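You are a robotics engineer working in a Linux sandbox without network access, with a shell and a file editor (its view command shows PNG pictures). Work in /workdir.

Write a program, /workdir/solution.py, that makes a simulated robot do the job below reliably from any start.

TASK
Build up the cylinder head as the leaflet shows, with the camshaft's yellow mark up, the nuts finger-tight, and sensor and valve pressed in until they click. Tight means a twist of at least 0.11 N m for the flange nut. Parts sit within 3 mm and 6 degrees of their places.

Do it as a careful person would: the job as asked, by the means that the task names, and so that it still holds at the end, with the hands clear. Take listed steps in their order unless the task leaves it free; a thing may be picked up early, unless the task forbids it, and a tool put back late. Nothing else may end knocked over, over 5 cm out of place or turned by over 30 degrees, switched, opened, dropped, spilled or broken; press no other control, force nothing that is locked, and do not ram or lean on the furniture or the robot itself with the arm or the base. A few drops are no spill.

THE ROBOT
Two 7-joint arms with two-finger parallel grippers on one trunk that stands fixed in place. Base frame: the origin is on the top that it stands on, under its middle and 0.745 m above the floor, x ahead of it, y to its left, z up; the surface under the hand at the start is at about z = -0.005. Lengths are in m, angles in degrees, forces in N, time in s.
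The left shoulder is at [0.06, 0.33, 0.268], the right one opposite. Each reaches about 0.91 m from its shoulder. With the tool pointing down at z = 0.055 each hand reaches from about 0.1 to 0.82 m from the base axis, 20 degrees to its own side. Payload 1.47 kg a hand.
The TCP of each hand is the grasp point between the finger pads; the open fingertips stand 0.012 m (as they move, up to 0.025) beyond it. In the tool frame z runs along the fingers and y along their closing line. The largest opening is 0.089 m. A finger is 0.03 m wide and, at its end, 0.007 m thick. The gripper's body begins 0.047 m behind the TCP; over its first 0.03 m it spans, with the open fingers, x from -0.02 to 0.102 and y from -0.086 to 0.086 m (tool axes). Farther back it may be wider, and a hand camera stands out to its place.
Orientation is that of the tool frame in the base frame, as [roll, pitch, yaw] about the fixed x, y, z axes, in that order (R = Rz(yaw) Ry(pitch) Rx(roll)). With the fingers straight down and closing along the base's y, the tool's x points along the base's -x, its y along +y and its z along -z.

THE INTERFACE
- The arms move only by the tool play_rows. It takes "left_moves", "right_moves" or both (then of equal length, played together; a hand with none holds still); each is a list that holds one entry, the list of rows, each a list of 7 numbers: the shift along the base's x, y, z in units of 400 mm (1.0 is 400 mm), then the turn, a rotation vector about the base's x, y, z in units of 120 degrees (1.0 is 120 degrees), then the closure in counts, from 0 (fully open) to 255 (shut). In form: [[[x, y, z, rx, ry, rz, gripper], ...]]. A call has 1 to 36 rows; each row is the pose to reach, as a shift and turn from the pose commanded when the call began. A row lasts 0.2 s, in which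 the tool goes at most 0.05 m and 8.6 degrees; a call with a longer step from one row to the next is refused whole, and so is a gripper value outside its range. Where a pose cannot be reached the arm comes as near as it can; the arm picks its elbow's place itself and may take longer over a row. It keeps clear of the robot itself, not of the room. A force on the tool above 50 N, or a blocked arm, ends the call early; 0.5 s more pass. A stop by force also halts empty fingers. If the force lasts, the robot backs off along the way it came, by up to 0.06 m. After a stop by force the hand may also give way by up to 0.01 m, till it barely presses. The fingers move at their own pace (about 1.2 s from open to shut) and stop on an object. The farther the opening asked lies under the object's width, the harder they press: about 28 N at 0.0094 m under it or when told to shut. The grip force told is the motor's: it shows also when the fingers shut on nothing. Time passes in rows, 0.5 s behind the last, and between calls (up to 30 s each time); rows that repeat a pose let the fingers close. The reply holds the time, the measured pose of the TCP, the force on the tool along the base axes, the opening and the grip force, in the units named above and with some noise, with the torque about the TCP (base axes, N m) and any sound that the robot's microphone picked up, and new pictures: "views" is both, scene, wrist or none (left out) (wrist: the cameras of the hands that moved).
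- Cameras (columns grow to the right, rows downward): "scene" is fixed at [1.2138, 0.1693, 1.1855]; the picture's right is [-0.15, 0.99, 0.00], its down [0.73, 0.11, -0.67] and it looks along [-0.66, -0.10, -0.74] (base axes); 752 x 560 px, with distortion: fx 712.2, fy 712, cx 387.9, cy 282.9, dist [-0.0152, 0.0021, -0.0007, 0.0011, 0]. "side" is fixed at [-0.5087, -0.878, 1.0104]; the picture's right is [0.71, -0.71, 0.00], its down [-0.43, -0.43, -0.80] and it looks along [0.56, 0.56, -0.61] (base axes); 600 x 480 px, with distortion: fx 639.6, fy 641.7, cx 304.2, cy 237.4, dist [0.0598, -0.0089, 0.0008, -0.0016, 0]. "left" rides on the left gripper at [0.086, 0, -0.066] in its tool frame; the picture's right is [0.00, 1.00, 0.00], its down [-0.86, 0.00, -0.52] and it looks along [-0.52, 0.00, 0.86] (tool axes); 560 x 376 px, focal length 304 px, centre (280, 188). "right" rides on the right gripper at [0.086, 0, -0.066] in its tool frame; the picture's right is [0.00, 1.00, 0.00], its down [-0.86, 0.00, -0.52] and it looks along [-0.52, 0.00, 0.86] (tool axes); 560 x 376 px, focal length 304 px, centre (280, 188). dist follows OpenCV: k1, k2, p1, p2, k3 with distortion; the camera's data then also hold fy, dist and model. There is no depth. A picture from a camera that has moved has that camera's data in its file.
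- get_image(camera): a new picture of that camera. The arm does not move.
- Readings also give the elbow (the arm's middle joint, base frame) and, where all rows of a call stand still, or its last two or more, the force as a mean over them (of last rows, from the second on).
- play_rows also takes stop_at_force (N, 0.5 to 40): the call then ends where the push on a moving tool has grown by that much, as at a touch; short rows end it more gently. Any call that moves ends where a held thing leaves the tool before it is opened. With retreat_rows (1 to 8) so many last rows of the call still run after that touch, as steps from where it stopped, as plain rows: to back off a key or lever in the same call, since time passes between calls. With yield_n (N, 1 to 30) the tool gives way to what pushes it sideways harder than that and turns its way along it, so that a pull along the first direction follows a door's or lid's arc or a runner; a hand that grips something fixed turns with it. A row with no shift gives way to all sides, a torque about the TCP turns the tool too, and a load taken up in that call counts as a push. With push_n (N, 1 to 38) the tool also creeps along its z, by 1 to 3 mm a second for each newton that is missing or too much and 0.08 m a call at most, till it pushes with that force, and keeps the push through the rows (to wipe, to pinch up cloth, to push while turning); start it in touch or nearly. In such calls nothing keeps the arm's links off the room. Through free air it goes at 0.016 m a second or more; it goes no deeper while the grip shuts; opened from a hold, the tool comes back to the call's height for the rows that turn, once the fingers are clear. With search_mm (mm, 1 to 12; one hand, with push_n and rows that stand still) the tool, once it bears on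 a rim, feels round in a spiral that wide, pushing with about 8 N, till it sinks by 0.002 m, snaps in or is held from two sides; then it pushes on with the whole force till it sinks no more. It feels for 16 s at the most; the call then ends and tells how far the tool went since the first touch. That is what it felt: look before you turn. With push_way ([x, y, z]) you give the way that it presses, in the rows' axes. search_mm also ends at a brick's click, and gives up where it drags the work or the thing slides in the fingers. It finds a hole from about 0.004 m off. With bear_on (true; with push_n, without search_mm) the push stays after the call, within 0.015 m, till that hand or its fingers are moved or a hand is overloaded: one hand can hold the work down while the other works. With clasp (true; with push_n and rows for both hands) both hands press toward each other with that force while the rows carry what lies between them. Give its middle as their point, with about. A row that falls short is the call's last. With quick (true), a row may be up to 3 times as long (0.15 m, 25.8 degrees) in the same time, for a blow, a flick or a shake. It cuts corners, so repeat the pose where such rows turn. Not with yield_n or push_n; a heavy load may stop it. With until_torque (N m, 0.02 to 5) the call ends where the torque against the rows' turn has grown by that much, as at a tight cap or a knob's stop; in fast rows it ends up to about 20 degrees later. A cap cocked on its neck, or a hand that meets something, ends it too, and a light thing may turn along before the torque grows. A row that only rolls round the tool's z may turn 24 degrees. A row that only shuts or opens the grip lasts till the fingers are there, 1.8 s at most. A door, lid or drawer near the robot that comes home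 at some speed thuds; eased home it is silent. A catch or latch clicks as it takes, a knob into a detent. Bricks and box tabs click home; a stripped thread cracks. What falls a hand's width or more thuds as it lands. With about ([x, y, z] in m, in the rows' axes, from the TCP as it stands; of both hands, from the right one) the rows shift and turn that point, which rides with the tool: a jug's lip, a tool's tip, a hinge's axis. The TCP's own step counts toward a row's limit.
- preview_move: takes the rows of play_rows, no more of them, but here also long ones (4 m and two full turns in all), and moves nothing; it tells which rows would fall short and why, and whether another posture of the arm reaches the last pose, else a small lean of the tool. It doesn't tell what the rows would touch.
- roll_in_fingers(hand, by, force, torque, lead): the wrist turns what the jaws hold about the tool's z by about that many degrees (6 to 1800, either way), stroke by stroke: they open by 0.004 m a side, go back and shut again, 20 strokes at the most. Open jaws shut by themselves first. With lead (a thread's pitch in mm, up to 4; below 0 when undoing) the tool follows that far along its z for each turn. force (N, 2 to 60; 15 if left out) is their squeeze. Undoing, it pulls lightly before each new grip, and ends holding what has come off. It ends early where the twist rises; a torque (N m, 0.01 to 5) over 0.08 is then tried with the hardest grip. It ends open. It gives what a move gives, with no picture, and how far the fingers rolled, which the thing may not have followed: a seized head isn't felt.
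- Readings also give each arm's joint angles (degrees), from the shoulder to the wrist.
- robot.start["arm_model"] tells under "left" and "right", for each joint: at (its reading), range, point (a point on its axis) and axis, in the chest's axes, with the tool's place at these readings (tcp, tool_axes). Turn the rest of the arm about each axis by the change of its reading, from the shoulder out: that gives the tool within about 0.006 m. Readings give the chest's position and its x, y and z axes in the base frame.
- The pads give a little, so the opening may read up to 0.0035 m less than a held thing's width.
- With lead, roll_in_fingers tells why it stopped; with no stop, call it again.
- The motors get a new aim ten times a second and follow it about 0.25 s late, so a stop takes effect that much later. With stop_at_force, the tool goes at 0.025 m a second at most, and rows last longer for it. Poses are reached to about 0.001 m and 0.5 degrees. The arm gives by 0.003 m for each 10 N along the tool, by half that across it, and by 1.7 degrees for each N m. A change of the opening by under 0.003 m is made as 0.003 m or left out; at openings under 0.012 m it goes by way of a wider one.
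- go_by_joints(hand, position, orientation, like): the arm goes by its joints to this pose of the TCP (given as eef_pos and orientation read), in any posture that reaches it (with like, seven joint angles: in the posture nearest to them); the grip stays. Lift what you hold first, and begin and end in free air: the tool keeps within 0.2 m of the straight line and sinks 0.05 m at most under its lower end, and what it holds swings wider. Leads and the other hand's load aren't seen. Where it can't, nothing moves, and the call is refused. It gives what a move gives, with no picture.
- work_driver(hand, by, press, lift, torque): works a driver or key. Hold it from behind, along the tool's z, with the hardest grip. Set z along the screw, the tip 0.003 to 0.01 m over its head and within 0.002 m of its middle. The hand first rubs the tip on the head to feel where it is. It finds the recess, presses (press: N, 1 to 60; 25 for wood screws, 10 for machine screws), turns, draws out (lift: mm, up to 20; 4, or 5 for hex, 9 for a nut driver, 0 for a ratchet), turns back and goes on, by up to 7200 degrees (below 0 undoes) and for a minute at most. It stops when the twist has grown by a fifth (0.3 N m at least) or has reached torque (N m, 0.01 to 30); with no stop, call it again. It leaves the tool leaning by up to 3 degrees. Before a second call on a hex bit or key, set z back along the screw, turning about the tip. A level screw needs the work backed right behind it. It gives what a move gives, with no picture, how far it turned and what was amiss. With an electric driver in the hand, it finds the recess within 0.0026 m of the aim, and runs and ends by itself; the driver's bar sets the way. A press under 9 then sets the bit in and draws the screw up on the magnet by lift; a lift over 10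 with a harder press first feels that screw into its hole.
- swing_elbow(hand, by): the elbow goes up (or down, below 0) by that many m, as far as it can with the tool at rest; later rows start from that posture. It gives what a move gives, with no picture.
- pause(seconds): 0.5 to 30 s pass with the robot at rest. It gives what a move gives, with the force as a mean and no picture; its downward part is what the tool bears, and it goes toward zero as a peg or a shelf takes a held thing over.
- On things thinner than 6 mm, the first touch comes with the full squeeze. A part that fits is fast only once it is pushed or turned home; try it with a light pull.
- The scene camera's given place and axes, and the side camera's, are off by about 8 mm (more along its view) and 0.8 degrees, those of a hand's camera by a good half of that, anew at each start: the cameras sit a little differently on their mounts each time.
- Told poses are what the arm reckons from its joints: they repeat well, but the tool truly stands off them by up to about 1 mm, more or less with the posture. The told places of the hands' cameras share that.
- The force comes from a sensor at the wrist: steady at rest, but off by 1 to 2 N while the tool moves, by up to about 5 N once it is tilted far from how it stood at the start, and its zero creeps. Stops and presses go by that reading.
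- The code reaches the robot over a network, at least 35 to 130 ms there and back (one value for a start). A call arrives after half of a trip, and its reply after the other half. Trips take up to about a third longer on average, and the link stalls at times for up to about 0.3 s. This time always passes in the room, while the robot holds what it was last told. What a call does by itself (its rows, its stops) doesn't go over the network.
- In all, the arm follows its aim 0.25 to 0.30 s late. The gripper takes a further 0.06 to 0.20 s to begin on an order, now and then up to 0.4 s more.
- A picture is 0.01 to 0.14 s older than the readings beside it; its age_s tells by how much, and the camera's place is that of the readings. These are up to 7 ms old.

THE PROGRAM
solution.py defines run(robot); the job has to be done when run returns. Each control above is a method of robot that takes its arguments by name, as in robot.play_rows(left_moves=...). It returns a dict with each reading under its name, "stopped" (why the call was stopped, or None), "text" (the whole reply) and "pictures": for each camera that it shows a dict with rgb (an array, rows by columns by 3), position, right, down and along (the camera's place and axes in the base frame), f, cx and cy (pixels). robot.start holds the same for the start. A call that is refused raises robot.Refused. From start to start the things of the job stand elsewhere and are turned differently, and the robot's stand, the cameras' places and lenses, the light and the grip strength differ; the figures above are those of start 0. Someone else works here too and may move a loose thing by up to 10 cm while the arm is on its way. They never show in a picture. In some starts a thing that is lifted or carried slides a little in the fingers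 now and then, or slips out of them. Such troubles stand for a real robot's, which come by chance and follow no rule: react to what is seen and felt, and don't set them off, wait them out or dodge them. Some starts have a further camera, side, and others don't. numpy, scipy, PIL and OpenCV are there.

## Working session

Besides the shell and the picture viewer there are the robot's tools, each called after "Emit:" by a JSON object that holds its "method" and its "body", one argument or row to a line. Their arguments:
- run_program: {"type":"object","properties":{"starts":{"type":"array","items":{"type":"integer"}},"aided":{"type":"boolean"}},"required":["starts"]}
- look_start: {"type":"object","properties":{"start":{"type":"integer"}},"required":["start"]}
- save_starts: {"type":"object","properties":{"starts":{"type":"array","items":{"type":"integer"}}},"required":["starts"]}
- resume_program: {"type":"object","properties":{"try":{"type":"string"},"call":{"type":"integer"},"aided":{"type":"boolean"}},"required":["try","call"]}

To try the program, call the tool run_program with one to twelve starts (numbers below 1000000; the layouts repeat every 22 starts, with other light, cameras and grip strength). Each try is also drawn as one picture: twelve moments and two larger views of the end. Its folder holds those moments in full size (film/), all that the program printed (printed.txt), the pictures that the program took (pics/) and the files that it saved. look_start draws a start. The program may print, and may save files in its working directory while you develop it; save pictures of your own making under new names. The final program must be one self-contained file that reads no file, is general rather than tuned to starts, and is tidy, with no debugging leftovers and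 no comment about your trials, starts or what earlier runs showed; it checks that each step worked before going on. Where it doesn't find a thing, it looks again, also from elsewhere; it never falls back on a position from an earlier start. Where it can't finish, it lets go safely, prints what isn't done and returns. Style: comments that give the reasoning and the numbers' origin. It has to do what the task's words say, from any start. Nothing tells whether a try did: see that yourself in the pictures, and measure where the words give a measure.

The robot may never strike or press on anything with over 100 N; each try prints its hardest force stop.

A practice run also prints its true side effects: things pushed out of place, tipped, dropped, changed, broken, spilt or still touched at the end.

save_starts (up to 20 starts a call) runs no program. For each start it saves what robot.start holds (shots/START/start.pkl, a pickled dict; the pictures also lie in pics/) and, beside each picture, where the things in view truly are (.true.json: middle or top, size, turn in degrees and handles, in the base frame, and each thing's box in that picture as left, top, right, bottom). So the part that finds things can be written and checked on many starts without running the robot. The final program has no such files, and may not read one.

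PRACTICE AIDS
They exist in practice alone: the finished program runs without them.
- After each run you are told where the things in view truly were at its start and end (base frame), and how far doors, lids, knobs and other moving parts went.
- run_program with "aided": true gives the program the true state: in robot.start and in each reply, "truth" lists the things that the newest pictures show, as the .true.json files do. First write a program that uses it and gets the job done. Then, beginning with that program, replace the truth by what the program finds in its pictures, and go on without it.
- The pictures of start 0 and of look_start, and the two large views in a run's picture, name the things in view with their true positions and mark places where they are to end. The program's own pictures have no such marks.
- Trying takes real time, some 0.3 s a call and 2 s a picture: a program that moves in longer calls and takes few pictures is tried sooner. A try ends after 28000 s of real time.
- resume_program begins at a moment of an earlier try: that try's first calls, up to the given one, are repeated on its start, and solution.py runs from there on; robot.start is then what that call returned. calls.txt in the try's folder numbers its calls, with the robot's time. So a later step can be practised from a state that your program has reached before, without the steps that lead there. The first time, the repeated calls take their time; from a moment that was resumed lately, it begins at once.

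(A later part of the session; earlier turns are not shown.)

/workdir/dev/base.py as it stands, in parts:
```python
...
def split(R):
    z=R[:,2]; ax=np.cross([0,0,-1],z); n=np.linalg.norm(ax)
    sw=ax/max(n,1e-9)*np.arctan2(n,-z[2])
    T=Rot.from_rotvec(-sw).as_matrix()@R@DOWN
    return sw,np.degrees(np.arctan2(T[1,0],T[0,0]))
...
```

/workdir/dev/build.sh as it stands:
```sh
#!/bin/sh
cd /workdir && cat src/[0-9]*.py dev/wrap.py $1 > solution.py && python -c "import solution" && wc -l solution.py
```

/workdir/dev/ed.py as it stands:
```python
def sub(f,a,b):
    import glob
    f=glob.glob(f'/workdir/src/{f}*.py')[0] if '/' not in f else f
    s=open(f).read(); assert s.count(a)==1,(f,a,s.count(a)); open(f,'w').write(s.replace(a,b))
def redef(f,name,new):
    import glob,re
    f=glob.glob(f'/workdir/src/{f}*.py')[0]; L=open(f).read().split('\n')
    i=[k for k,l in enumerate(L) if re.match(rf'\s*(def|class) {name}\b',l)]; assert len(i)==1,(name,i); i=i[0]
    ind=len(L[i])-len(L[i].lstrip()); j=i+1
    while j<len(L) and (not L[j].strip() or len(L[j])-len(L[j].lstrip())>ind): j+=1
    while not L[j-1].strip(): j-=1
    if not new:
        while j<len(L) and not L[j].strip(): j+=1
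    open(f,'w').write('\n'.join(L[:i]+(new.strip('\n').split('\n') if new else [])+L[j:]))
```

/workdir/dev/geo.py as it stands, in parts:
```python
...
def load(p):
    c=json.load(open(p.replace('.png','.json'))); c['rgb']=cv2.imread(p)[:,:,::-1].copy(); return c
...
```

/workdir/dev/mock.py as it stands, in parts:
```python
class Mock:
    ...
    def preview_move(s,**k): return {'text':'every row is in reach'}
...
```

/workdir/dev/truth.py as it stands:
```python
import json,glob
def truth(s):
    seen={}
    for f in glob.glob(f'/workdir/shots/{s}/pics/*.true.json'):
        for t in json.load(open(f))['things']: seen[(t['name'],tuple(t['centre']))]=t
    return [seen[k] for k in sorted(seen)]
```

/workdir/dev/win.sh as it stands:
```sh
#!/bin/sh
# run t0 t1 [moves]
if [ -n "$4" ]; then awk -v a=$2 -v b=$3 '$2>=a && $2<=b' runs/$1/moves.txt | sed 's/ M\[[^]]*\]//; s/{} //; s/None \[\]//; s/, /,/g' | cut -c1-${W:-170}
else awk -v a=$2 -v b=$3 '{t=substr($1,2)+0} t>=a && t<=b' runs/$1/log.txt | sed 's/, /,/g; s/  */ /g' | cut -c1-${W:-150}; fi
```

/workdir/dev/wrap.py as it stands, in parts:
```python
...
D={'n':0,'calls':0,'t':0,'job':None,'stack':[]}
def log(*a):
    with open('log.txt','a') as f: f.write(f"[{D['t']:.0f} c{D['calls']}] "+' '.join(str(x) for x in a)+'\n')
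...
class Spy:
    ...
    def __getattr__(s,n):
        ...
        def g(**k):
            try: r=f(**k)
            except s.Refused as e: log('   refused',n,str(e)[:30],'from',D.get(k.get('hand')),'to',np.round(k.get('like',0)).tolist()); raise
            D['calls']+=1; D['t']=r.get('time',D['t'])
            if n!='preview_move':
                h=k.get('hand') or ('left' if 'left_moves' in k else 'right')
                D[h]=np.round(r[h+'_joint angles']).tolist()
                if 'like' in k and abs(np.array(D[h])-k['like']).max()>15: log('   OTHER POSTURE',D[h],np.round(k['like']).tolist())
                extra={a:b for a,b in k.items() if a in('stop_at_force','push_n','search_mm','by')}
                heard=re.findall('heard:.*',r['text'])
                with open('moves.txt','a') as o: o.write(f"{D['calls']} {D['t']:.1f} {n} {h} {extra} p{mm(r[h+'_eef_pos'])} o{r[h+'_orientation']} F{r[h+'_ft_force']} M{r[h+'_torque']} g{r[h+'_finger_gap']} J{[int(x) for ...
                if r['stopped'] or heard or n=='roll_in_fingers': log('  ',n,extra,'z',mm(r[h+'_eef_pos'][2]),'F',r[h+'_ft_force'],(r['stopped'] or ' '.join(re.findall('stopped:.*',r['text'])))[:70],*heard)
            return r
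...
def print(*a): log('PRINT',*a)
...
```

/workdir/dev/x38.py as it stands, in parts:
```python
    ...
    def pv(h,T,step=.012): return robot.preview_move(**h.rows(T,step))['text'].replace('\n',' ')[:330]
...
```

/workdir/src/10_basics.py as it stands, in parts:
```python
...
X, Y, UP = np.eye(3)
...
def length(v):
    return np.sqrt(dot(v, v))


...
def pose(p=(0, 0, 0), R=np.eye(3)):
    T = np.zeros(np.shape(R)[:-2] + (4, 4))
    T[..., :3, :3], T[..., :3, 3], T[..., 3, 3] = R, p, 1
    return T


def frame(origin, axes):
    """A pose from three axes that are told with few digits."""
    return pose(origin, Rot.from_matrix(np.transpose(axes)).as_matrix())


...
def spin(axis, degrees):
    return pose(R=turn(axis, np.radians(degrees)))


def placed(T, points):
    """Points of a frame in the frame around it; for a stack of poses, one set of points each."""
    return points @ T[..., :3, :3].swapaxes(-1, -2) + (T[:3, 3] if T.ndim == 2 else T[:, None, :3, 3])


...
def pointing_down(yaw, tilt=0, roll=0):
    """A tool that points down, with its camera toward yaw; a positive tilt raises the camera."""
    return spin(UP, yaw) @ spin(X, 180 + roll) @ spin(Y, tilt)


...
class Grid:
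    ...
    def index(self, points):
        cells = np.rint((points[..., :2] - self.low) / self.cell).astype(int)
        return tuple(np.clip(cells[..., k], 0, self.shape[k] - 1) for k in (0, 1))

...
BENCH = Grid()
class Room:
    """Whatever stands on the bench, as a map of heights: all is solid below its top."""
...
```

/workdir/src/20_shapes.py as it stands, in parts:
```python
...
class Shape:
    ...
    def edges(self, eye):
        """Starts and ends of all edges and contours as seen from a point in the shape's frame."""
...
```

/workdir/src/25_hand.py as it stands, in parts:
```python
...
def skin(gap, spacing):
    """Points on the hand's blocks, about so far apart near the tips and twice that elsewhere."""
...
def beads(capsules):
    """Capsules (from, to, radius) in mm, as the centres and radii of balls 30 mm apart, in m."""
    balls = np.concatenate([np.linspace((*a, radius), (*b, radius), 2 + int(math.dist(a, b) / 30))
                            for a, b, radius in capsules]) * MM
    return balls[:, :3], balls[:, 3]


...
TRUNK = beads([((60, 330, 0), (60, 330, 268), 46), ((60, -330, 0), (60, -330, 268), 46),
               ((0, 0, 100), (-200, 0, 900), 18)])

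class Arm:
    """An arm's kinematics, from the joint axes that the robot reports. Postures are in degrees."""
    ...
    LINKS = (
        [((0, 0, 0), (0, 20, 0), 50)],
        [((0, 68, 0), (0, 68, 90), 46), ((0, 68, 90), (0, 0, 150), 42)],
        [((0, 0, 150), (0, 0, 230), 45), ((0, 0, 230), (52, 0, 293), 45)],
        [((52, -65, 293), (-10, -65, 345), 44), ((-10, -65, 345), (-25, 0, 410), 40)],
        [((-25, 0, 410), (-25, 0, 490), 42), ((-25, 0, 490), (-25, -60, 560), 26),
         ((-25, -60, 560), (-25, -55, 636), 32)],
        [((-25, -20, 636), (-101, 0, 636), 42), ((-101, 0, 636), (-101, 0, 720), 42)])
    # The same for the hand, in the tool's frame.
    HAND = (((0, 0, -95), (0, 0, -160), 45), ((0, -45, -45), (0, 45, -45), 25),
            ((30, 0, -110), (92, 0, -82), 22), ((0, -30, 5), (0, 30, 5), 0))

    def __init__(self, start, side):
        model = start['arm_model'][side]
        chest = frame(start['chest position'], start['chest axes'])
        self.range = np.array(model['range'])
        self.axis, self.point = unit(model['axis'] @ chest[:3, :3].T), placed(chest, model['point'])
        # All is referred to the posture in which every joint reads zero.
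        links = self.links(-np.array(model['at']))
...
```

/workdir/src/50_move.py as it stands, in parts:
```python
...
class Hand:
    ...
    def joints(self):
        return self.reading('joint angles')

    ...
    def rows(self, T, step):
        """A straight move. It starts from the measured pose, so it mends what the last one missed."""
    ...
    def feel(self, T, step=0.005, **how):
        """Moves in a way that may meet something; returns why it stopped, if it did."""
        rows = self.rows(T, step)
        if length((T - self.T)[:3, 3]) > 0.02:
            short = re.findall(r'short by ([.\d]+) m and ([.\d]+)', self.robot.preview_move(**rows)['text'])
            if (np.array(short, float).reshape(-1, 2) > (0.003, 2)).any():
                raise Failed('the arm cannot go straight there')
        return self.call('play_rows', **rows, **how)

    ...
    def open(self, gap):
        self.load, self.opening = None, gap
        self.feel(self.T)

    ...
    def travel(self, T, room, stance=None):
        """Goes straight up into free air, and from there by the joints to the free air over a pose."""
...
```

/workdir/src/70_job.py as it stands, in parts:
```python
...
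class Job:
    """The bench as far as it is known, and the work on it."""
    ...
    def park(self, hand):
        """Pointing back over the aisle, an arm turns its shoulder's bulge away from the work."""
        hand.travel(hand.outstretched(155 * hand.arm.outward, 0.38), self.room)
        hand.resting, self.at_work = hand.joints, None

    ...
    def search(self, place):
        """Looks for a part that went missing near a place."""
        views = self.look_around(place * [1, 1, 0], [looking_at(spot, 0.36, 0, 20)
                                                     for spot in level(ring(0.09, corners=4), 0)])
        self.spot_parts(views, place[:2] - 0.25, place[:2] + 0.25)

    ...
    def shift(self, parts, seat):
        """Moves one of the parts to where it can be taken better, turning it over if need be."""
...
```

Emit:
{"method": "run_program", "body": {
  "starts": [25],
  "aided": true
}}

```text
start 25: the program ran to its end; ended at 43 s after 46 calls; force stops 0; side effects: none; picture: runs/038_start25/film.png
truly, at the start (base frame, m): exhaust tappet middle [0.332, 0.46, 0.008], turned 111.0 degrees; inlet tappet middle [0.434, 0.089, 0.008], turned 177.0 degrees; inlet tappet middle [0.55, 0.368, 0.008], turned -46.0 degrees; exhaust tappet middle [0.147, 0.163, 0.008], turned 32.0 degrees; exhaust tappet middle [0.567, 0.236, 0.008], turned -116.0 degrees; inlet tappet middle [0.509, 0.16, 0.008], turned 80.0 degrees; inlet tappet middle [0.073, 0.246, 0.008], turned 109.0 degrees; exhaust tappet middle [0.354, 0.389, 0.008], turned -59.0 degrees; camshaft middle [0.242, 0.055, 0.034], turned -94.0 degrees; bearing cap middle [0.362, -0.311, 0.008], turned 71.0 degrees; bearing cap middle [0.334, -0.462, 0.008], turned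 -12.0 degrees; bearing cap middle [0.155, -0.259, 0.008], turned 62.0 degrees; flange nut middle [0.085, -0.155, 0.001], turned 10.0 degrees; flange nut middle [0.237, -0.424, 0.001], turned -54.0 degrees; flange nut middle [0.231, -0.231, 0.001], turned 177.0 degrees; flange nut middle [0.302, -0.253, 0.001], turned -108.0 degrees
truly, at the end (base frame, m): exhaust tappet middle [0.332, 0.46, 0.008], turned 111.0 degrees; inlet tappet middle [0.434, 0.089, 0.008], turned 177.0 degrees; inlet tappet middle [0.55, 0.368, 0.008], turned -46.0 degrees; exhaust tappet middle [0.147, 0.163, 0.008], turned 32.0 degrees; exhaust tappet middle [0.567, 0.236, 0.008], turned -116.0 degrees; inlet tappet middle [0.509, 0.16, 0.008], turned 80.0 degrees; inlet tappet middle [0.073, 0.246, 0.008], turned 109.0 degrees; exhaust tappet middle [0.354, 0.389, 0.008], turned -59.0 degrees; camshaft middle [0.242, 0.055, 0.034], turned -94.0 degrees; bearing cap middle [0.362, -0.311, 0.008], turned 71.0 degrees; bearing cap middle [0.334, -0.462, 0.008], turned -12.0 degrees; bearing cap middle [0.155, -0.259, 0.008], turned 62.0 degrees; flange nut middle [0.085, -0.155, 0.001], turned 10.0 degrees; flange nut middle [0.237, -0.424, 0.001], turned -54.0 degrees; flange nut middle [0.231, -0.231, 0.001], turned 177.0 degrees; flange nut middle [0.302, -0.253, 0.001], turned -108.0 degrees
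```

```bash
cd /workdir; grep -v refused runs/038_start25/log.txt | cut -c1-400
```

```text
[21 c9] PRINT [84, -26, -6, 167, -1, 80, 3] REF it found no way there; nothing moved left hand would fall short: row 2 (row 2: the arm would meet the robot's body; short by 0.
[22 c11] PRINT [80, -26, -2, 167, 0, 80, 2] REF  left hand would fall short: row 2 (row 2: the arm would meet the robot's body; short by 0.
[23 c13] PRINT [60, -26, -6, 167, -1, 80, 3] REF  left hand would fall short: row 3, 4 (row 3: the arm would meet the robot's body; short by
[25 c16] PRINT [84, -24, -6, 165, -1, 80, 3] ok [82, -24, -4, 165, 0, 80, 2] every row is in reach
[28 c19] PRINT [84, -22, -6, 163, -1, 80, 3] ok [85, -22, -7, 163, -1, 80, 4] every row is in reach
[30 c22] PRINT [84, -26, -6, 167, -1, 74, 3] ok [83, -26, -5, 167, 0, 74, 3] every row is in reach
[32 c25] PRINT [84, -30, -6, 165, -1, 84, 3] ok [82, -30, -4, 165, 0, 84, 2] every row is in reach
[32 c27] PRINT [70, -28, 0, 168, 0, 82, 3] REF  left hand would fall short: row 3 (row 3: the arm would meet the robot's body; short by 0.
[34 c29] PRINT [70, -28, 0, 168, 0, 86, 3] REF  left hand would fall short: row 3, 4, 5 (row 3: the arm would meet the robot's body; short
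[35 c30] PRINT ok [72, -34, -2, 167, -1, 76, 4]
[35 c31] PRINT down every row is in reach
[36 c33] PRINT down every row is in reach
[39 c35] PRINT [ 7.730e+01 -2.600e+01  2.000e+00  1.742e+02  2.400e+00  6.390e+01
  1.000e-01] every row is in reach
[39 c36] PRINT down every row is in reach
[41 c38] PRINT [ 77.  -19.    2.5 175.3   2.3  55.4   0.3] every row is in reach
[41 c39] PRINT fine every row is in reach
[41 c40] PRINT coarse every row is in reach
[43 c41] PRINT [ 76.8 -30.6   2.5 173.7   2.3  68.8  -0.5] [-0.1, 0.3, -0.1] 0.3860767067441044
[43 c41] END cpu 1
```

```bash
cd /workdir; cat > dev/x39.py <<'E'

def _run(robot):
    job=D['job']=Job(robot); L,R=job.hands
    for h in job.hands: job.park(h)
    room=Room(0,np.full(BENCH.shape,.05)); rng=np.random.default_rng(int(abs(L.resting[0]+robot.start['left_eef_pos'][0])*1e4)); job.at_work=L
    for n in range(110):
        gap=rng.choice([0,.025,.042,.078]); lean=rng.choice([0,20,30,42,53,64,-20,-30,-42,-53]); off=rng.choice([0,0,rng.uniform(-60,60)]) if lean else rng.uniform(-180,180)
        a=rng.uniform(10,60); d=placed(spin(UP,a),X); yaw=a+off+(180 if lean>0 else 0)
        T=pose(L.arm.shoulder*[1,1,0]+d*.2+.15*UP)@pointing_down(yaw,lean)
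        if T[:3,2]@d>0.1 and lean: T=pose(T[:3,3])@pointing_down(yaw+180,lean)
        try: L.open(gap); L.travel(T,room)
        except (Failed,robot.Refused): continue
        G=pose(-d*.17)@L.T; rows=L.rows(G,.0047); t=robot.preview_move(**rows)['text']
        open('pv.jsonl','a').write(json.dumps(dict(T=L.T.tolist(),d=d.tolist(),gap=gap,lean=int(lean),off=off,text=t,q=L.joints.tolist(),sh=L.arm.shoulder.tolist()))+'\n')
E
dev/build.sh dev/x39.py
```

```text
2042 solution.py
```

Emit:
{"method": "run_program", "body": {
  "starts": [33],
  "aided": true
}}

```text
start 33: the program ran to its end; ended at 568 s after 336 calls; force stops 0; side effects: none; picture: runs/039_start33/film.png
truly, at the start (base frame, m): exhaust tappet middle [0.566, 0.224, 0.011], turned 1.0 degrees; inlet tappet middle [0.216, 0.263, 0.011], turned 71.0 degrees; inlet tappet middle [0.326, 0.264, 0.011], turned 24.0 degrees; exhaust tappet middle [0.562, 0.016, 0.011], turned -19.0 degrees; exhaust tappet middle [0.452, 0.341, 0.011], turned -43.0 degrees; inlet tappet middle [0.531, 0.087, 0.011], turned 14.0 degrees; inlet tappet middle [0.347, 0.082, 0.011], turned -104.0 degrees; exhaust tappet middle [0.268, 0.051, 0.011], turned 107.0 degrees; camshaft middle [0.158, 0.041, 0.018], turned -80.0 degrees; bearing cap middle [0.453, -0.539, 0.011], turned -3.0 degrees; bearing cap middle [0.102, -0.239, 0.011], turned -132.0 degrees; bearing cap middle [0.204, -0.315, 0.011], turned 97.0 degrees; flange nut middle [0.524, -0.159, 0.004], turned -104.0 degrees; flange nut middle [0.51, -0.349, 0.004], turned 97.0 degrees; flange nut middle [0.348, -0.421, 0.004], turned -141.0 degrees; flange nut middle [0.357, -0.36, 0.004], turned 155.0 degrees
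truly, at the end (base frame, m): exhaust tappet middle [0.566, 0.224, 0.011], turned 1.0 degrees; inlet tappet middle [0.216, 0.263, 0.011], turned 71.0 degrees; inlet tappet middle [0.326, 0.264, 0.011], turned 24.0 degrees; exhaust tappet middle [0.562, 0.016, 0.011], turned -19.0 degrees; exhaust tappet middle [0.452, 0.341, 0.011], turned -43.0 degrees; inlet tappet middle [0.531, 0.087, 0.011], turned 14.0 degrees; inlet tappet middle [0.347, 0.082, 0.011], turned -104.0 degrees; exhaust tappet middle [0.268, 0.051, 0.011], turned 107.0 degrees; camshaft middle [0.158, 0.041, 0.018], turned -80.0 degrees; bearing cap middle [0.453, -0.539, 0.011], turned -3.0 degrees; bearing cap middle [0.102, -0.239, 0.011], turned -132.0 degrees; bearing cap middle [0.204, -0.315, 0.011], turned 97.0 degrees; flange nut middle [0.524, -0.159, 0.004], turned -104.0 degrees; flange nut middle [0.51, -0.349, 0.004], turned 97.0 degrees; flange nut middle [0.348, -0.421, 0.004], turned -141.0 degrees; flange nut middle [0.357, -0.36, 0.004], turned 155.0 degrees
```

```bash
cd /workdir; cat > dev/t17.py <<'E'
exec(open('dev/lib.py').read())
B=[]
for l in open('runs/039_start33/pv.jsonl'):
    d=json.loads(l); m=re.search(r'\(row (\d+): ([^;]*);',d['text'])
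    if not m: continue
    T=pose(-np.array(d['d'])*.17*(int(m[1])-.5)/36)@np.array(d['T']); B.append((d['lean'],d['gap'],round(d['off']),m[2],T,np.array(d['sh'])))
print(Counter(b[3] for b in B))
c,r=beads(Arm.HAND); O={}
for b in sorted(B,key=lambda b:b[:3]):
    if 'body' in b[3]:
        g=length((placed(b[4],c)-b[5])[:,:2])-r-.046; k=g.argmin()
        O.setdefault((b[0],b[1]),[]).append(f"{b[2]}:{g[k]*1e3:.0f}{'c' if c[k,0]>.02 else ''}/p{length((placed(b[4],-.045*UP)-b[5])[:2])*1e3:.0f}")
for k,v in O.items(): print(k,*sorted(set(v)))
E
timeout 100 python dev/t17.py
```

```text
Counter({"the arm would meet the robot's body": 110})
(-53, 0.0) 0:49/p134 0:49/p135
(-53, 0.025) 0:48/p134 0:49/p134
(-53, 0.042) 0:44/p129 0:44/p130 0:45/p130 18:43/p132 23:45/p137
(-53, 0.078) -16:40/p128 0:30/p115 0:31/p116
(-42, 0.0) -14:43/p124 0:50/p129
(-42, 0.025) -17:45/p128 0:49/p128 0:50/p129
(-42, 0.042) -29:48/p136 -42:41/p132 20:47/p132 32:42/p130
(-42, 0.078) 0:31/p110
(-30, 0.0) -2:45/p116 0:45/p116 0:46/p117
(-30, 0.025) 0:45/p116 0:46/p117
(-30, 0.042) 0:45/p116
(-30, 0.078) -41:40/p130 -48:39/p133 10:35/p106 16:36/p110
(-20, 0.0) -31:24/p107
(-20, 0.025) 0:31/p105 0:35/p109
(-20, 0.042) 0:30/p104 0:31/p105 19:34/p109
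(-20, 0.078) 0:31/p105 20:33/p108
(0, 0.0) 77:3/p118
(0, 0.025) -163:4c/p155 -38:29/p122
(0, 0.042) 111:20/p131 3:31/p122
(0, 0.078) -112:21/p132 -168:5c/p160 116:22/p131 59:20/p127 63:18/p127
(20, 0.025) 0:20c/p161 7:19c/p161
(20, 0.042) -43:17c/p129 -50:23c/p128 -59:10/p112 0:19c/p160 0:19c/p161
(20, 0.078) -59:22/p125 0:19c/p161
(30, 0.0) -56:19/p117 0:20c/p149
(30, 0.025) 4:21c/p150
(30, 0.042) 0:20c/p149 16:13c/p139 23:10c/p133
(30, 0.078) 0:20c/p149 0:21c/p150
(42, 0.025) -11:22c/p133 0:17c/p129 0:18c/p129
(42, 0.042) -5:16c/p128 0:16c/p128 0:17c/p129
(42, 0.078) -17:13c/p123
(53, 0.0) -25:40c/p132 -59:17/p112 44:22/p118
(53, 0.025) 0:78c/p172 0:79c/p172
(53, 0.042) -44:40/p136 0:79c/p173
(64, 0.0) -28:34/p131 31:37/p135
(64, 0.025) -36:39/p138 -60:30/p129 0:68/p158
(64, 0.042) -29:47/p145 -2:44/p134 0:67/p158 0:68/p158
(64, 0.078) 0:67/p158 0:68/p158 0:72/p162 14:64/p157
```

```bash
cd /workdir; cat > dev/t17.py <<'E'
exec(open('dev/lib.py').read())
O={}
for l in open('runs/039_start33/pv.jsonl'):
    d=json.loads(l); m=re.search(r'\(row (\d+): ([^;]*); short by (\S+)',d['text'])
    T=pose(-np.array(d['d'])*(.17*(int(m[1])-.5)/36))@np.array(d['T']); S=skin(d['gap'],.004); g=length((placed(T,S)-d['sh'])[:,:2])-.046; k=g.argmin()
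    O.setdefault('tip' if S[k,2]>-.02 else 'cam' if S[k,0]>.05 else 'body%d'%(S[k,2]*1e3//30*30),[]).append((round(g[k]*1e3),round(d['gap']*1e3)))
for k,v in O.items(): print(k,*[f'{a}'+('w' if b>70 else '') for a,b in sorted(v)])
for s in range(22):
    st=pickle.load(open(f'dev/st/{s}.pkl','rb'))
    for n,T in st['loose']:
        r=min(math.dist(T[:2,3],(.06,y)) for y in(.33,-.33))
        if r<.115: print(s,n,(T[:2,3]*1e3).round(),round(r*1e3),end='; ')
E
timeout 100 python dev/t17.py
```

```text
cam 3 4 4w 6w 7 12 13 13 14 14 14 17 17 17 17 17 18 18 18 18 18w 18w 18w 18w 19 19 24 29
body-90 10w 11w 13 13w 17 17w 18 18 18 19 19 19 19w 19w 20 20 23
tip 18w 19 19 19w 20 20 20 21 21w 22 22 22 22 22 22 22 22 23 23 23 23 23 23 23 23 23w 23w 23w 23w 23w 24 24 24 24 24 24 24 24 24w 24w 25 25 25 25 25 25 26 26 43 46 46 46 48w 58w 58w 58w 61 61 62 62 62 62 62w 65
body-60 22
1 flange nut [  23. -231.] 106; 3 inlet tappet [ 73. 245.] 86; 11 bearing cap [ 102. -238.] 101; 15 bearing cap [ 152. -383.] 106; 16 bearing cap [  84. -250.] 84; 17 exhaust tappet [150. 350.] 92; 17 valve [137. 408.] 110; 20 bearing cap [ 160. -275.] 114; 
```

```bash
cd /workdir; cat > /tmp/e.py <<'E'
exec(open('dev/ed.py').read())
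sub('25','''    # The same for the hand, in the tool's frame.
''','''    # The same for the hand, in the tool's frame: body, knuckles, camera and the fingertips' edges.
''')
sub('25',"((0, -30, 5), (0, 30, 5), 0))","*(((x, -16, 23), (x, 16, 23), 0) for x in (-14, 14)))")
sub('25',"((0, 0, 100), (-200, 0, 900), 18)","((0, 0, 100), (-200, 0, 900), 26)")
sub('50','''        if length((T - self.T)[:3, 3]) > 0.02:
''','''        shift = (T - self.T)[:3, 3]
        if length(shift) > 0.02:
''')
sub('50','''            if (np.array(short, float).reshape(-1, 2) > (0.003, 2)).any():
''','''            # On the way up, the hand gains more room than a small swerve costs it.
            if (np.array(short, float).reshape(-1, 2) > ((0.01, 6) if shift[2] > 0.02 else (0.003, 2))).any():
''')
sub('dev/wrap.py',"""            if n!='preview_move':""","""            if n=='preview_move' and 'short' in r['text']: log('   preview',r['text'][:220])
            if n!='preview_move':""")
E
python /tmp/e.py; cat dev/all.sh; (dev/all.sh > /tmp/all.txt 2>&1 &) ; for x in "22 2300 2328" "24 2335 2356" "23 2800 2835"; do set -- $x; dev/win.sh 037_start$1 $2 $3 | grep -v 'STATE\|install' | cut -c1-120; W=130 dev/win.sh 037_start$1 $2 $3 m | tail -4; done; python - <<'E'
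import cv2,glob
ims=[cv2.imread(sorted(glob.glob(f'/workdir/runs/037_start{s}/film/*'))[-1]) for s in (22,38)]
print(sorted(glob.glob(f'/workdir/runs/037_start22/film/*'))[-3:],[i.shape for i in ims])
E
```

```text
#!/bin/sh
cd /workdir; export OMP_NUM_THREADS=1 OPENBLAS_NUM_THREADS=1
for n in ${@:-0 1 2 3 4 5 6 7 8 9 10 11 12 13 14 15 16 17 18 19 20 21}; do echo $n; done | xargs -P2 -I{} sh -c 'timeout 240 python -u dev/plan.py {} > /tmp/plan{}.txt 2>&1 || echo "  TIMEOUT/CRASH" >> /tmp/plan{}.txt'
for n in ${@:-0 1 2 3 4 5 6 7 8 9 10 11 12 13 14 15 16 17 18 19 20 21}; do grep 'layout\|FAILED\|TIMEOUT\|Error\|cpu.*{' /tmp/plan$n.txt | cut -c1-150 | tail -12; done
[2312 c1122] recognise sensor v173 tilt 90 true share 0.62 moved [0.1,0.3,0.0] 0.0 deg 
[2320 c1130] fit sensor ['v174'] share 0.61 px 521 moved [0.5,0.4,-0.3] 1.6 deg
[2320 c1130] gap 0.0267
[2326 c1133] go_by_joints {} z 266.7 F [-0.1,-0.7,0.4] stopped (left hand): the held thing left the tool; the commanded 
[2326 c1133] PRINT Setback: the sensor slipped out of the fingers.
[2326 c1133] search [381.9,-81.6,253.2]
1129 2319.7 play_rows left p[268.7,499.4,65.8] o[-180.0,-45.0,-50.6] F[-0.5,-0.7,-1.0] g0.0267 J[-68,-1,1,155,46,61,-154] 
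1130 2320.5 play_rows left p[268.9,499.7,65.7] o[-180.0,-45.0,-50.6] F[-0.6,-0.7,-1.0] g0.0267 J[-68,-1,1,155,46,61,-154] 
1132 2321.8 play_rows left p[268.7,500.6,85.9] o[-180.0,-45.0,-50.6] F[-0.5,-0.6,-1.0] g0.0267 J[-68,-5,0,155,44,64,-151] 
1133 2326.2 go_by_joints left p[366.4,-89.8,266.7] o[179.9,44.8,-152.2] F[-0.1,-0.7,0.4] g0.0 J[72,12,-1,104,-45,78,-65] stopped (
[2338 c1103] recognise sensor v175 tilt 90 true share 0.65 moved [-0.2,0.5,0.0] 0.1 deg 
[2347 c1111] fit sensor ['v176'] share 0.57 px 561 moved [0.8,-0.2,-0.7] 0.2 deg
[2347 c1111] gap 0.0265
[2354 c1114] go_by_joints {} z 261.2 F [-0.6,-0.1,-0.7] stopped (left hand): the held thing left the tool; the commanded
[2354 c1114] PRINT Setback: the sensor slipped out of the fingers.
[2354 c1114] search [486.3,23.6,247.5]
[2355 c1115] play_rows {} z 261.9 F [0.1,0.1,-0.9] heard: thud,thud
1111 2347.4 play_rows left p[504.0,405.9,63.1] o[-179.9,-45.0,123.1] F[0.1,0.2,-1.7] g0.0265 J[7,32,-1,107,-34,76,148] 
1113 2348.6 play_rows left p[503.4,406.2,83.1] o[-179.9,-45.0,123.1] F[0.3,-0.1,-1.7] g0.0265 J[7,30,-1,107,-33,78,147] 
1114 2354.0 go_by_joints left p[471.7,14.1,261.2] o[179.9,44.1,-146.9] F[-0.6,-0.1,-0.7] g0.0 J[42,6,13,113,-50,69,-70] stopped (l
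1115 2354.9 play_rows left p[472.3,14.4,261.9] o[180.0,44.1,-146.7] F[0.1,0.1,-0.9] g0.0 J[42,6,13,113,-50,69,-70] None ['heard: t
[2811 c1426] pick sensor [322.8,461.8,6.4] left yaw -87 lean 45 w 26.8 open 38.8
[2822 c1432] recognise sensor v255 tilt 90 true share 0.55 moved [-0.5,0.6,0.0] 1.0 deg 
[2830 c1440] fit sensor ['v256'] share 0.62 px 510 moved [-0.1,0.2,0.3] 0.8 deg
[2830 c1440] gap 0.0268
[2832 c1441] go_by_joints {} z 114.2 F [0.9,-0.5,0.3] heard: thud
[2833 c1442] OTHER POSTURE [-60.0,7.0,-8.0,134.0,18.0,83.0,-166.0] [41.0,1.0,16.0,119.0,-49.0,66.0,-74.0]
[2833 c1442] go_by_joints {} z 113.5 F [1.1,-0.7,-0.1] stopped (left hand): the held thing left the tool; the commanded 
[2833 c1442] PRINT Setback: the sensor slipped out of the fingers.
[2833 c1442] search [224.4,531.9,95.9]
1440 2830.4 play_rows left p[321.1,475.2,63.4] o[-179.5,-45.0,-88.2] F[1.3,-0.4,-1.1] g0.0268 J[-51,12,1,138,31,70,-159] 
1441 2832.2 go_by_joints left p[223.9,546.3,114.2] o[-179.5,-45.0,-88.2] F[0.9,-0.5,0.3] g0.026 J[-60,7,-8,133,18,83,-166] None ['
1442 2832.8 go_by_joints left p[223.8,545.3,113.5] o[-179.5,-45.1,-88.3] F[1.1,-0.7,-0.1] g0.0 J[-60,7,-8,134,18,83,-166] stopped 
1443 2833.7 play_rows left p[223.8,545.3,113.5] o[-179.5,-45.1,-88.3] F[1.1,-0.6,0.0] g0.0 J[-60,7,-8,134,18,83,-166] 
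['/workdir/runs/037_start22/film/09_2302s.png', '/workdir/runs/037_start22/film/10_2995s.png', '/workdir/runs/037_start22/film/11_3289s.png'] [(400, 640, 3), (400, 640, 3)]
```

```bash
cd /workdir; grep -n "def plug" -A22 src/20*.py | cut -d- -f2- | cut -c1-130; python - <<'E'
import cv2,glob,numpy as np
a=cv2.imread('runs/037_start22/v174.png')[100:376,140:420]; b=cv2.imread('runs/037_start24/v176.png')[100:376,140:420]
c=[cv2.imread(sorted(glob.glob(f'runs/037_start{s}/film/*'))[-1]) for s in (22,38)]
M=np.zeros((400,1560,3),np.uint8); M[:200,:280]=a[60:260]; M[200:,:280]=b[60:260]; M[:,280:920]=c[0]; M[:,920:]=c[1]; cv2.imwrite('v/m.png',M)
E
```

```text
152:def plug(name, spigot, body, half, brass):
    """A spigot with a green sealing ring, a body, and a black connector on top."""
    return Kind(name, [(ring(spigot), -half - 16.7, -half), (ring(body), -half, half - 1.2),
                       (ring(7.7), half, half + 12.4)],
                [circle(spigot - 1.2, -half - 18), circle(spigot, -half - 6), circle(spigot, -half - 4),
                 circle(body - 1.2, half)], [(90, body)], [(X, 2 * body), (UP, 2 * half + 30.4)], brass)


def cap_marks():
    """The stud holes, the arch on either side, and the lines across the underside beside it."""
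    arch = ring(11.5)[:13]
    return ([circle(4.6, z, x) for x in (-24, 24) for z in (-13, 13)]
            + [np.insert(arch, 1, y, 1) - 13 * UP for y in (-9, 9)]
            + [np.array([(x, -9, -13), (x, 9, -13)]) for x in (-19, -11.5, 11.5, 19)])


def lobe(z, phase):
    nose = 14 * np.cos(np.radians(phase)), 14 * np.sin(np.radians(phase))
    return wrapped(ring(15), ring(6, *nose)), z - 5.5, z + 5.5


INLET, EXHAUST = TAPPETS = tappet('inlet tappet', 15), tappet('exhaust tappet', 13)
CAP = Kind('bearing cap', [(wrapped(ring(9, -24), ring(9, 24)), -13, 13)], cap_marks(),
```

View /workdir/v/m.png

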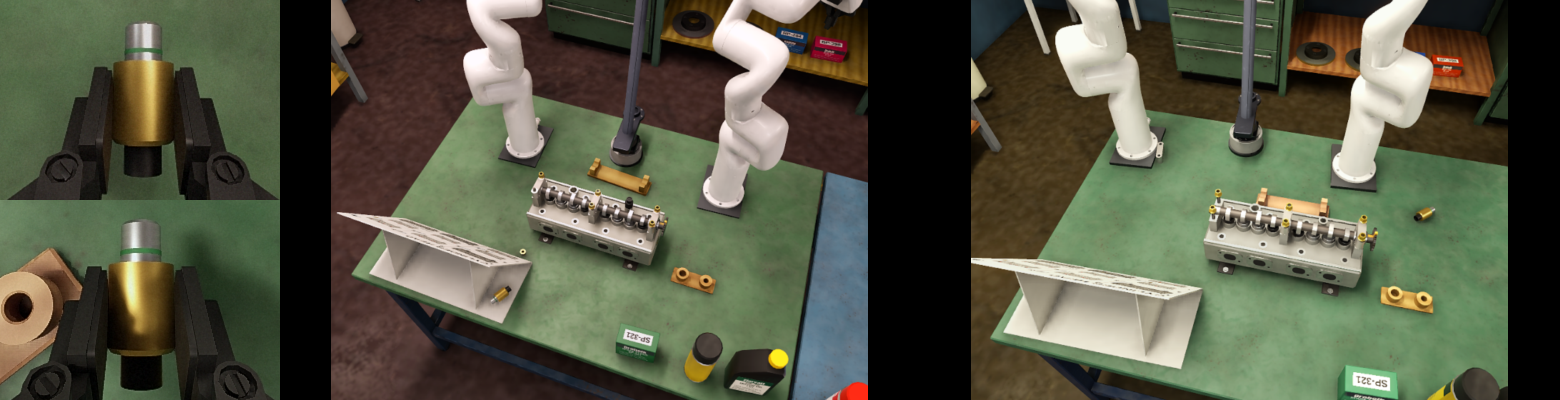

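```bash
cd /workdir; cat > dev/t18.py <<'E'
import glob,re,math
R=[]
for f in sorted(glob.glob('runs/0[23]*/log.txt')):
    L=open(f).read().split('\n')
    for k,l in enumerate(L):
        m=re.search(r'Setback: the (.*) slipped out',l) or re.search(r'INJECT \w+ (.*) \[',l)
        if not m: continue
        s=next((x for x in L[k:k+4] if '] search [' in x),None); p=next((x for x in L[k:] if '] pick '+m[1] in x or 'GAVE' in x),'')
        i=[x for x in L[k:L.index(p,k) if p else k] if 'INSPECT '+m[1] in x and float(re.search(r'share (\S+)',x)[1])>.3]
        if not s: continue
        a=eval(s[s.index('search')+7:]); q=re.search(r' (\[[-\d., ]+\])',i[-1] if i else '')
        if f[5:8]=='037': R.append((a[2],m[1].split()[-1][:3],'S' if 'slip' in l else 'i',round(math.dist(a[:2],eval(q[1])[:2])) if q else '?',re.search(r'tilt (\d+)',i[-1])[1] if i else ''))
print('; '.join(f'z{r[0]:.0f} {r[2]} {r[1]} d{r[3]} t{r[4]}' for r in sorted(R)))
E
python dev/t18.py; dev/win.sh 037_start28 1990 2300 | grep -v 'fit \|install\|gap\|play_rows' | sed 's/flange nut//; s/moved.*//; s/ c[0-9]*\]/]/'
```

```text
z29 S tap d40 t90; z38 i nut d20 t95; z41 i nut d2 t0; z41 i val d? t; z46 S tap d25 t90; z48 i tap d0 t0; z49 S tap d0 t0; z51 S tap d? t; z53 S cap d9 t0; z53 i tap d44 t90; z54 i cap d11 t90; z58 i nut d45 t0; z59 i nut d75 t100; z62 i cap d1 t0; z62 i nut d167 t0; z71 i sen d93 t90; z72 i nut d100 t95; z74 i cap d56 t90; z76 i tap d14 t0; z76 i cap d70 t90; z78 i tap d109 t90; z80 S tap d50 t0; z96 S sen d111 t90; z100 i tap d98 t0; z109 i cap d35 t90; z110 i tap d11 t0; z114 i nut d107 t100; z116 i nut d62 t0; z118 i nut d33 t95; z133 i val d232 t90; z135 i cap d41 t0; z142 i tap d117 t90; z144 i nut d48 t0; z159 S tap d242 t0; z159 i tap d41 t0; z162 S nut d124 t180; z166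 i nut d6 t0; z184 i tap d203 t91; z198 i tap d190 t180; z199 i tap d668 t81; z205 S tap d15 t0; z205 S tap d299 t74; z224 i cap d79 t100; z229 S tap d130 t0; z242 i nut d? t; z248 S sen d? t; z253 S sen d? t
[1995] recognise  v169 tilt 0 true share 0.67 
[1995] PRINT Setback: the  lies otherwise than it seemed.
[1995] pick  [406.6,-469.2,5.7] right yaw -87 lean 0 w 13.0 open 25.0
[2000] recognise  v170 tilt 0 true share 0.65 
[2023] brought yaw -178 lean 0 off [-0.2,0.1,8.2] J [49.0,19.0,4.0,97.0,-2.0,64.0,-129.0]
[2081] roll_in_fingers {'by': 1000} z 198.7 F [0.3,-0.9,-0.2] 
[2081] short nut sank 4.1
[2084] STATE 16 cpu 400
[2084] pick  [179.9,-308.8,5.7] right yaw -18 lean -43 w 13.0 open 25.0
[2122] recognise  v173 tilt 0 true ([-1.0,0.2,0.3],0) share 0.65 
[2132] lay_down [390.9,-324.1,30.5] yaw -78 lean -43
[2158] INSPECT  v175 4 [389.5,-319.2,5.7] tilt 0 true ([-0.5,0.2,0.3],0) share 0.63 
[2158] pick  [389.5,-319.2,5.7] right yaw -20 lean 0 w 13.0 open 25.0
[2172] recognise  v179 tilt 0 true ([-1.0,0.5,0.3],0) share 0.68 
[2191] brought yaw 2 lean 0 off [0.5,-0.0,8.2] J [18.0,-26.0,1.0,146.0,1.0,60.0,17.0]
[2258] roll_in_fingers {'by': 1000} z 199.8 F [0.3,-1.1,-0.1] 
[2258] short nut sank 3.0
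[2260] STATE 17 cpu 451
[2260] pick  [384.2,-441.1,7.8] right yaw -155 lean 0 w 16.6 open 28.6
[2296] recognise  v182 tilt 95 true ([-0.0,0.6,-0.8],95) share 0.45 
```

```bash
cd /workdir; sleep 200; grep -v '^layout' /tmp/all.txt | grep -v 'cpu' | head; grep -c cpu /tmp/all.txt; dev/win.sh 037_start28 2296 2660 | grep -v 'fit \|install\|play_rows\|recogn' | sed 's/flange nut//; s/moved.*//; s/ c[0-9]*\]/]/; s/right//; s/ v[0-9]* 4//'; echo; dev/win.sh 037_start32 928 1064 | grep -v 'fit \|install\|missing' | sed 's/flange nut//; s/moved.*//; s/ c[0-9]*\]/]/; s/right//; s/ v[0-9]* 4//' | cut -c1-110
```

```text
0
[2305] gap 0.0156
[2305] lay_down [391.6,-321.1,26.7] yaw 145 lean 0
[2342] INSPECT  [390.9,-320.8,7.3] tilt 100 true ([0.1,-0.2,-0.3],95) share 0.46 
[2342] pick  [390.9,-320.8,7.3]  yaw 148 lean 0 w 16.6 open 28.6
[2384] gap 0.0156
[2384] lay_down [382.1,-319.7,26.7] yaw -2 lean 0
[2416] INSPECT  [388.4,-319.9,7.4] tilt 100 true ([-0.4,0.9,-0.4],95) share 0.41 
[2416] pick  [388.4,-319.9,7.4]  yaw -4 lean 0 w 16.6 open 28.6
[2465] gap 0.0156
[2465] lay_down [382.9,-323.5,26.7] yaw 26 lean 0
[2493] INSPECT  [389.7,-320.6,7.4] tilt 100 true ([-0.7,0.6,-0.4],95) share 0.45 
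[2493] pick  [389.7,-320.6,7.4]  yaw 31 lean 0 w 16.6 open 28.6
[2541] gap 0.0156
[2541] lay_down [381.2,-315.1,26.7] yaw 151 lean 0
[2576] INSPECT  [391.2,-320.4,7.4] tilt 100 true ([-0.2,-0.6,-0.4],95) share 0.45 
[2576] pick  [391.2,-320.4,7.4]  yaw 151 lean 0 w 16.6 open 28.6
[2620] gap 0.0156
[2620] lay_down [393.5,-317.9,26.7] yaw 31 lean 0
[2653] INSPECT  [389.0,-321.2,7.4] tilt 100 true ([-1.0,0.2,-0.4],95) share 0.47 
[2653] PRINT Setback: the  would not lie as it must.
[2653] pick  [389.0,-321.2,7.4]  yaw 32 lean 0 w 16.6 open 28.6

[928] INJECT lift  [304.9,-53.1,40.6]
[930] PRINT Setback: injected drop.
[930] search [304.9,-53.1,40.6]
[976] INSPECT  [305.1,-51.2,0.5] tilt 0 true ([0.9,1.2,-0.5],0) share 0.48 
[976] pick  [535.9,31.0,0.5] left yaw 25 lean 0 w 13.0 open 20.0
[1001] recognise  v100 tilt 0 true ([-0.4,-0.3,-0.5],0) share 0.68 
[1001] PRINT Setback: the  lies otherwise than it seemed.
[1001] pick  [383.3,-249.1,0.5]  yaw -48 lean 0 w 13.0 open 25.0
[1018] recognise  v101 tilt 0 true share 0.72 
[1028] gap 0.0128
[1037] play_rows {'stop_at_force': 5} z 197.8 F [0.7,-2.6,-1.8] stopped in row 5 ( hand): the force on the too
[1037] brought yaw -51 lean 0 off [1.2,-2.3,8.4] J [57.0,26.0,1.0,88.0,-1.0,67.0,110.0]
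[1061] roll_in_fingers {'by': 1000} z 198.7 F [-0.4,-0.3,-0.3] the grip shut on nothing heard: thud
[1063] PRINT Setback: the nut did not run down tight.
[1063] search [375.1,175.1,189.4]
```

```bash
cd /workdir; W=125 dev/win.sh 037_start32 1033 1062 m | sed "s/play_rows right//; s/{'stop_at_force': 5}/S/"; dev/win.sh 037_start32 1018 1036 | grep 'fit\|install'; grep -h brought runs/037*/log.txt | python -c "
import sys,re,math
v=[eval(re.search(r'off (\[.*?\])',l)[1]) for l in sys.stdin]; print(len(v),[x for x in v if math.hypot(x[0],x[1])>1.3])"; grep -h 'short nut' runs/037*/log.txt | awk '{printf "%s ",$NF}'; echo; for x in "22 1040 1125" "26 975 1003"; do set -- $x; dev/win.sh 037_start$1 $2 $3 | grep -v install | sed 's/ c[0-9]*\]/]/; s/camshaft//' | cut -c1-105; done
```

```text
611 1034.4  S p[375.2,175.0,206.7] o[-180.0,-0.1,-50.9] F[-0.3,-0.3,-0.1] g0.0128 J[57,25,1
612 1035.2  p[375.2,174.9,206.5] o[-180.0,-0.1,-51.4] F[-0.2,-0.2,-0.2] g0.0128 J[57,25,1,87,-1,68,110] 
613 1036.9  S p[376.3,172.8,197.8] o[179.8,-0.3,-51.5] F[0.7,-2.6,-1.8] g0.0128 J[57,26,1,8
614 1037.8  p[375.0,175.3,201.8] o[-180.0,0.4,-51.0] F[-1.0,-0.7,0.9] g0.0128 J[57,25,1,87,0,67,109] 
615 1038.6  p[375.5,174.8,200.0] o[179.9,0.4,-51.1] F[-0.7,-0.1,-0.1] g0.0128 J[57,26,1,88,0,67,109] 
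616 1039.4  p[375.4,175.0,200.1] o[-180.0,0.4,-51.0] F[-0.5,0.1,1.7] g0.0128 J[57,26,1,88,0,67,109] 
617 1040.2  p[375.5,175.0,200.1] o[179.9,0.4,-51.0] F[-1.1,-0.8,3.7] g0.0128 J[57,26,1,88,0,67,109] 
618 1041.0  p[375.5,175.1,200.1] o[179.9,0.4,-51.0] F[-1.5,-1.5,5.2] g0.0128 J[57,26,1,88,0,67,109] 
619 1041.8  p[375.5,175.1,200.0] o[179.9,0.4,-51.0] F[-0.9,-0.3,2.4] g0.0128 J[57,26,1,87,0,67,109] 
620 1042.6  p[375.5,175.1,200.0] o[179.9,0.4,-51.0] F[-0.8,-0.3,2.4] g0.0128 J[57,26,1,87,0,67,109] 
621 1060.6 roll_in_fingers right {'by': 1000} p[375.6,173.6,198.7] o[-179.9,0.0,78.6] F[-0.4,-0.3,-0.3] g0.0 J[41,27,22,88,-1
622 1061.4  p[375.6,173.6,198.7] o[-179.9,0.0,78.6] F[-0.4,-0.3,-0.3] g0.0 J[41,27,22,88,-10,67,-14] 
[1028 c607] fit flange nut ['v102'] share 0.56 px 186 moved [-2.1,2.1,-2.0] 3.1 deg
[1031 c609] fit flange nut ['v103'] share 0.52 px 194 moved [-2.6,3.4,-3.2] 2.9 deg
195 [[-1.3, -0.4, 4.0], [-1.9, 0.3, 6.3], [1.1, 1.3, 0.6], [1.4, 0.0, 0.5], [1.3, 0.2, 9.0], [-2.8, 0.2, 7.8], [-1.3, 0.4, 8.3], [-0.7, -1.1, 2.5], [-1.5, -0.1, 0.4], [-0.6, 1.3, 0.4], [-1.9, -1.4, 6.0], [-0.5, 1.3, -0.0], [-0.1, 1.4, 1.0], [1.2, -2.3, 8.4]]
4.8 4.1 2.4 4.3 2.6 3.6 4.3 5.3 4.2 2.7 4.0 1.9 3.2 3.3 3.0 3.8 3.6 3.5 4.3 4.1 4.0 2.0 2.5 3.1 4.1 3.0 4.4 3.2 4.1 4.7 3.9 4.4 4.0 3.0 0.9 3.8 5.1 4.8 3.4 2.8 3.8 1.8 3.5 3.2 3.5 4.3 
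[1046] play_rows {'stop_at_force': 5} z 134.9 F [-0.4,-0.2,0.7] stopped in row 12 (left hand): the force 
[1046] brought yaw 88 lean 0 off [0.2,-0.2,0.8] J [34.0,-21.0,4.0,154.0,2.0,47.0,124.0]
[1051] STATE 8 cpu 168
[1051] pick  [105.3,6.0,31.4] left yaw -97 lean 5 w 31.0 open 43.0
[1061] recognise  v106 tilt 91 true share 0.52 moved [2.0,-1.4,4.1] 8.0 deg mark -2.9
[1071] fit  ['v107'] share 0.19 px 2674 moved [-0.3,-0.8,-4.1] 0.9 deg
[1071] PRINT Setback: the  has shifted in the fingers.
[1071] lay_down [111.7,51.8,45.9] yaw -96 lean 3
[1073] play_rows {'stop_at_force': 5} z 71.8 F [-0.4,-0.3,-7.3] stopped in row 5 (left hand): the force o
[1075] play_rows {'stop_at_force': 5} z 65.8 F [-0.2,-0.1,-6.3] stopped in row 6 (left hand): the force o
[1077] PRINT Setback: the place to lay the part down is not free.
[1077] lay_down [111.7,51.8,45.9] yaw -96 lean 3
[1082] play_rows {'stop_at_force': 5} z 63.8 F [0.0,-0.2,-6.7] stopped in row 18 (left hand): the force o
[1083] play_rows {'stop_at_force': 5} z 60.6 F [-0.2,-0.5,-6.0] stopped in row 5 (left hand): the force o
[1088] pick  [107.1,4.8,36.0] right yaw 84 lean -9 w 31.0 open 43.0
[1109] recognise  v108 tilt 90 true share 0.65 moved [0.7,1.0,-2.4] 12.0 deg mark 9.0
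[986] recognise  v130 tilt 90 true share 0.68 moved [-0.2,0.6,0.4] 0.9 deg mark -3.2
[997] fit  ['v131'] share 0.20 px 1381 moved [0.7,-0.1,-0.5] 2.2 deg
[997] PRINT Setback: the  has shifted in the fingers.
[997] lay_down [204.6,120.7,49.0] yaw 90 lean -3
[999] play_rows {'stop_at_force': 5} z 71.8 F [-0.1,0.0,-6.3] stopped in row 6 (right hand): the force on
[1001] play_rows {'stop_at_force': 5} z 67.0 F [0.6,0.1,-6.1] stopped in row 6 (right hand): the force on
[1002] PRINT Setback: the place to lay the part down is not free.
[1002] lay_down [204.6,120.7,49.0] yaw 90 lean -3
```

```bash
cd /workdir; sleep 100; grep -v '^layout' /tmp/all.txt | grep -v 'cpu' | head; grep -c cpu /tmp/all.txt; g(){ dev/win.sh 037_start$1 $2 $3 | grep -v 'fit \|install\|missing\|gap' | sed 's/ c[0-9]*\]/]/; s/moved.*//; s/ v[0-9]* 4//; s/stopped in.*//; s/play_rows {.stop_at_force.: 5}/stop/' | cut -c1-105 | head -$4; echo; }; g 33 288 460 9; g 37 880 1036 9; g 38 2427 2640 7; python - <<'E'
import glob,re
o=[]
for f in glob.glob('runs/037*/moves.txt'):
    L=open(f).read().split('\n'); zs=[float(re.search(r'install flange nut \[.*, (.*)\]',l)[1]) for l in open(f.replace('moves','log')) if 'install flange' in l]
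    for k,l in enumerate(L):
        if 'roll_in' in l and 'roll_in' not in L[k-1]:
            z=lambda l:eval(re.search(r' p(\[.*?\])',l)[1])[2]; o.append((round(z(L[k-1])-zs[0]-22.4,1),round(z(L[k-1])-z(l),1)))
print(sorted(o)[::8],sorted(o)[-8:])
E
```

```text
0
[288] INJECT hover inlet tappet [398.6,-77.2,184.4]
[289] PRINT Setback: injected drop.
[289] search [398.6,-77.2,184.4]
[322] INSPECT inlet tappet [360.3,-150.1,111.7] tilt 90 true share 0.20 
[341] INSPECT inlet tappet [195.3,-82.3,18.1] tilt 91 true share 0.32 
[341] pick inlet tappet [326.0,264.0,11.2] left yaw -105 lean 0 w 30.0 open 42.0
[360] recognise inlet tappet v053 tilt 0 true ([-0.5,0.2,-0.2],0) share 0.62 
[379] stop z 179.2 F [-0.3,-0.3,0.8] 
[380] PRINT Setback: something is in the way of the hand.

[880] INJECT hover bearing cap [358.2,-66.4,224.0]
[882] PRINT Setback: injected drop.
[882] search [358.2,-66.4,224.0]
[925] INSPECT bearing cap [137.5,-311.1,18.2] tilt 14 true share 0.28 
[952] INSPECT bearing cap [108.1,-277.3,4.6] tilt 90 true share 0.23 
[974] OTHER POSTURE [43.0,-2.0,-4.0,119.0,0.0,63.0,-2.0] [23.0,-2.0,16.0,119.0,1.0,63.0,-2.0]
[978] INSPECT bearing cap [429.1,-32.2,109.2] tilt 100 true share 0.31 
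[978] pick bearing cap [330.8,-524.3,8.6] right yaw -48 lean 0 w 18.0 open 30.0
[994] recognise bearing cap v105 tilt 0 true ([-0.7,0.4,0.4],0) share 0.75 

[2427] INJECT lift valve [295.8,245.0,41.0]
[2428] PRINT Setback: injected drop.
[2428] search [295.8,245.0,41.0]
[2482] INSPECT valve [314.2,277.8,1.5] tilt 90 true share 0.27 
[2503] INSPECT valve [316.8,296.2,1.5] tilt 90 true share 0.24 
[2503] survey 
[2632] PRINT Setback: no valve was found.

[(6.7, 2.8), (7.9, 4.6), (8.1, 4.4), (8.3, 3.9), (8.4, 4.5), (8.7, 5.2), (9.3, 4.7), (12.6, 5.3)] [(9.5, 2.6), (9.5, 3.8), (9.7, 5.4), (10.4, 5.3), (10.6, 1.3), (10.6, 5.7), (11.2, 5.0), (12.6, 5.3)]
```

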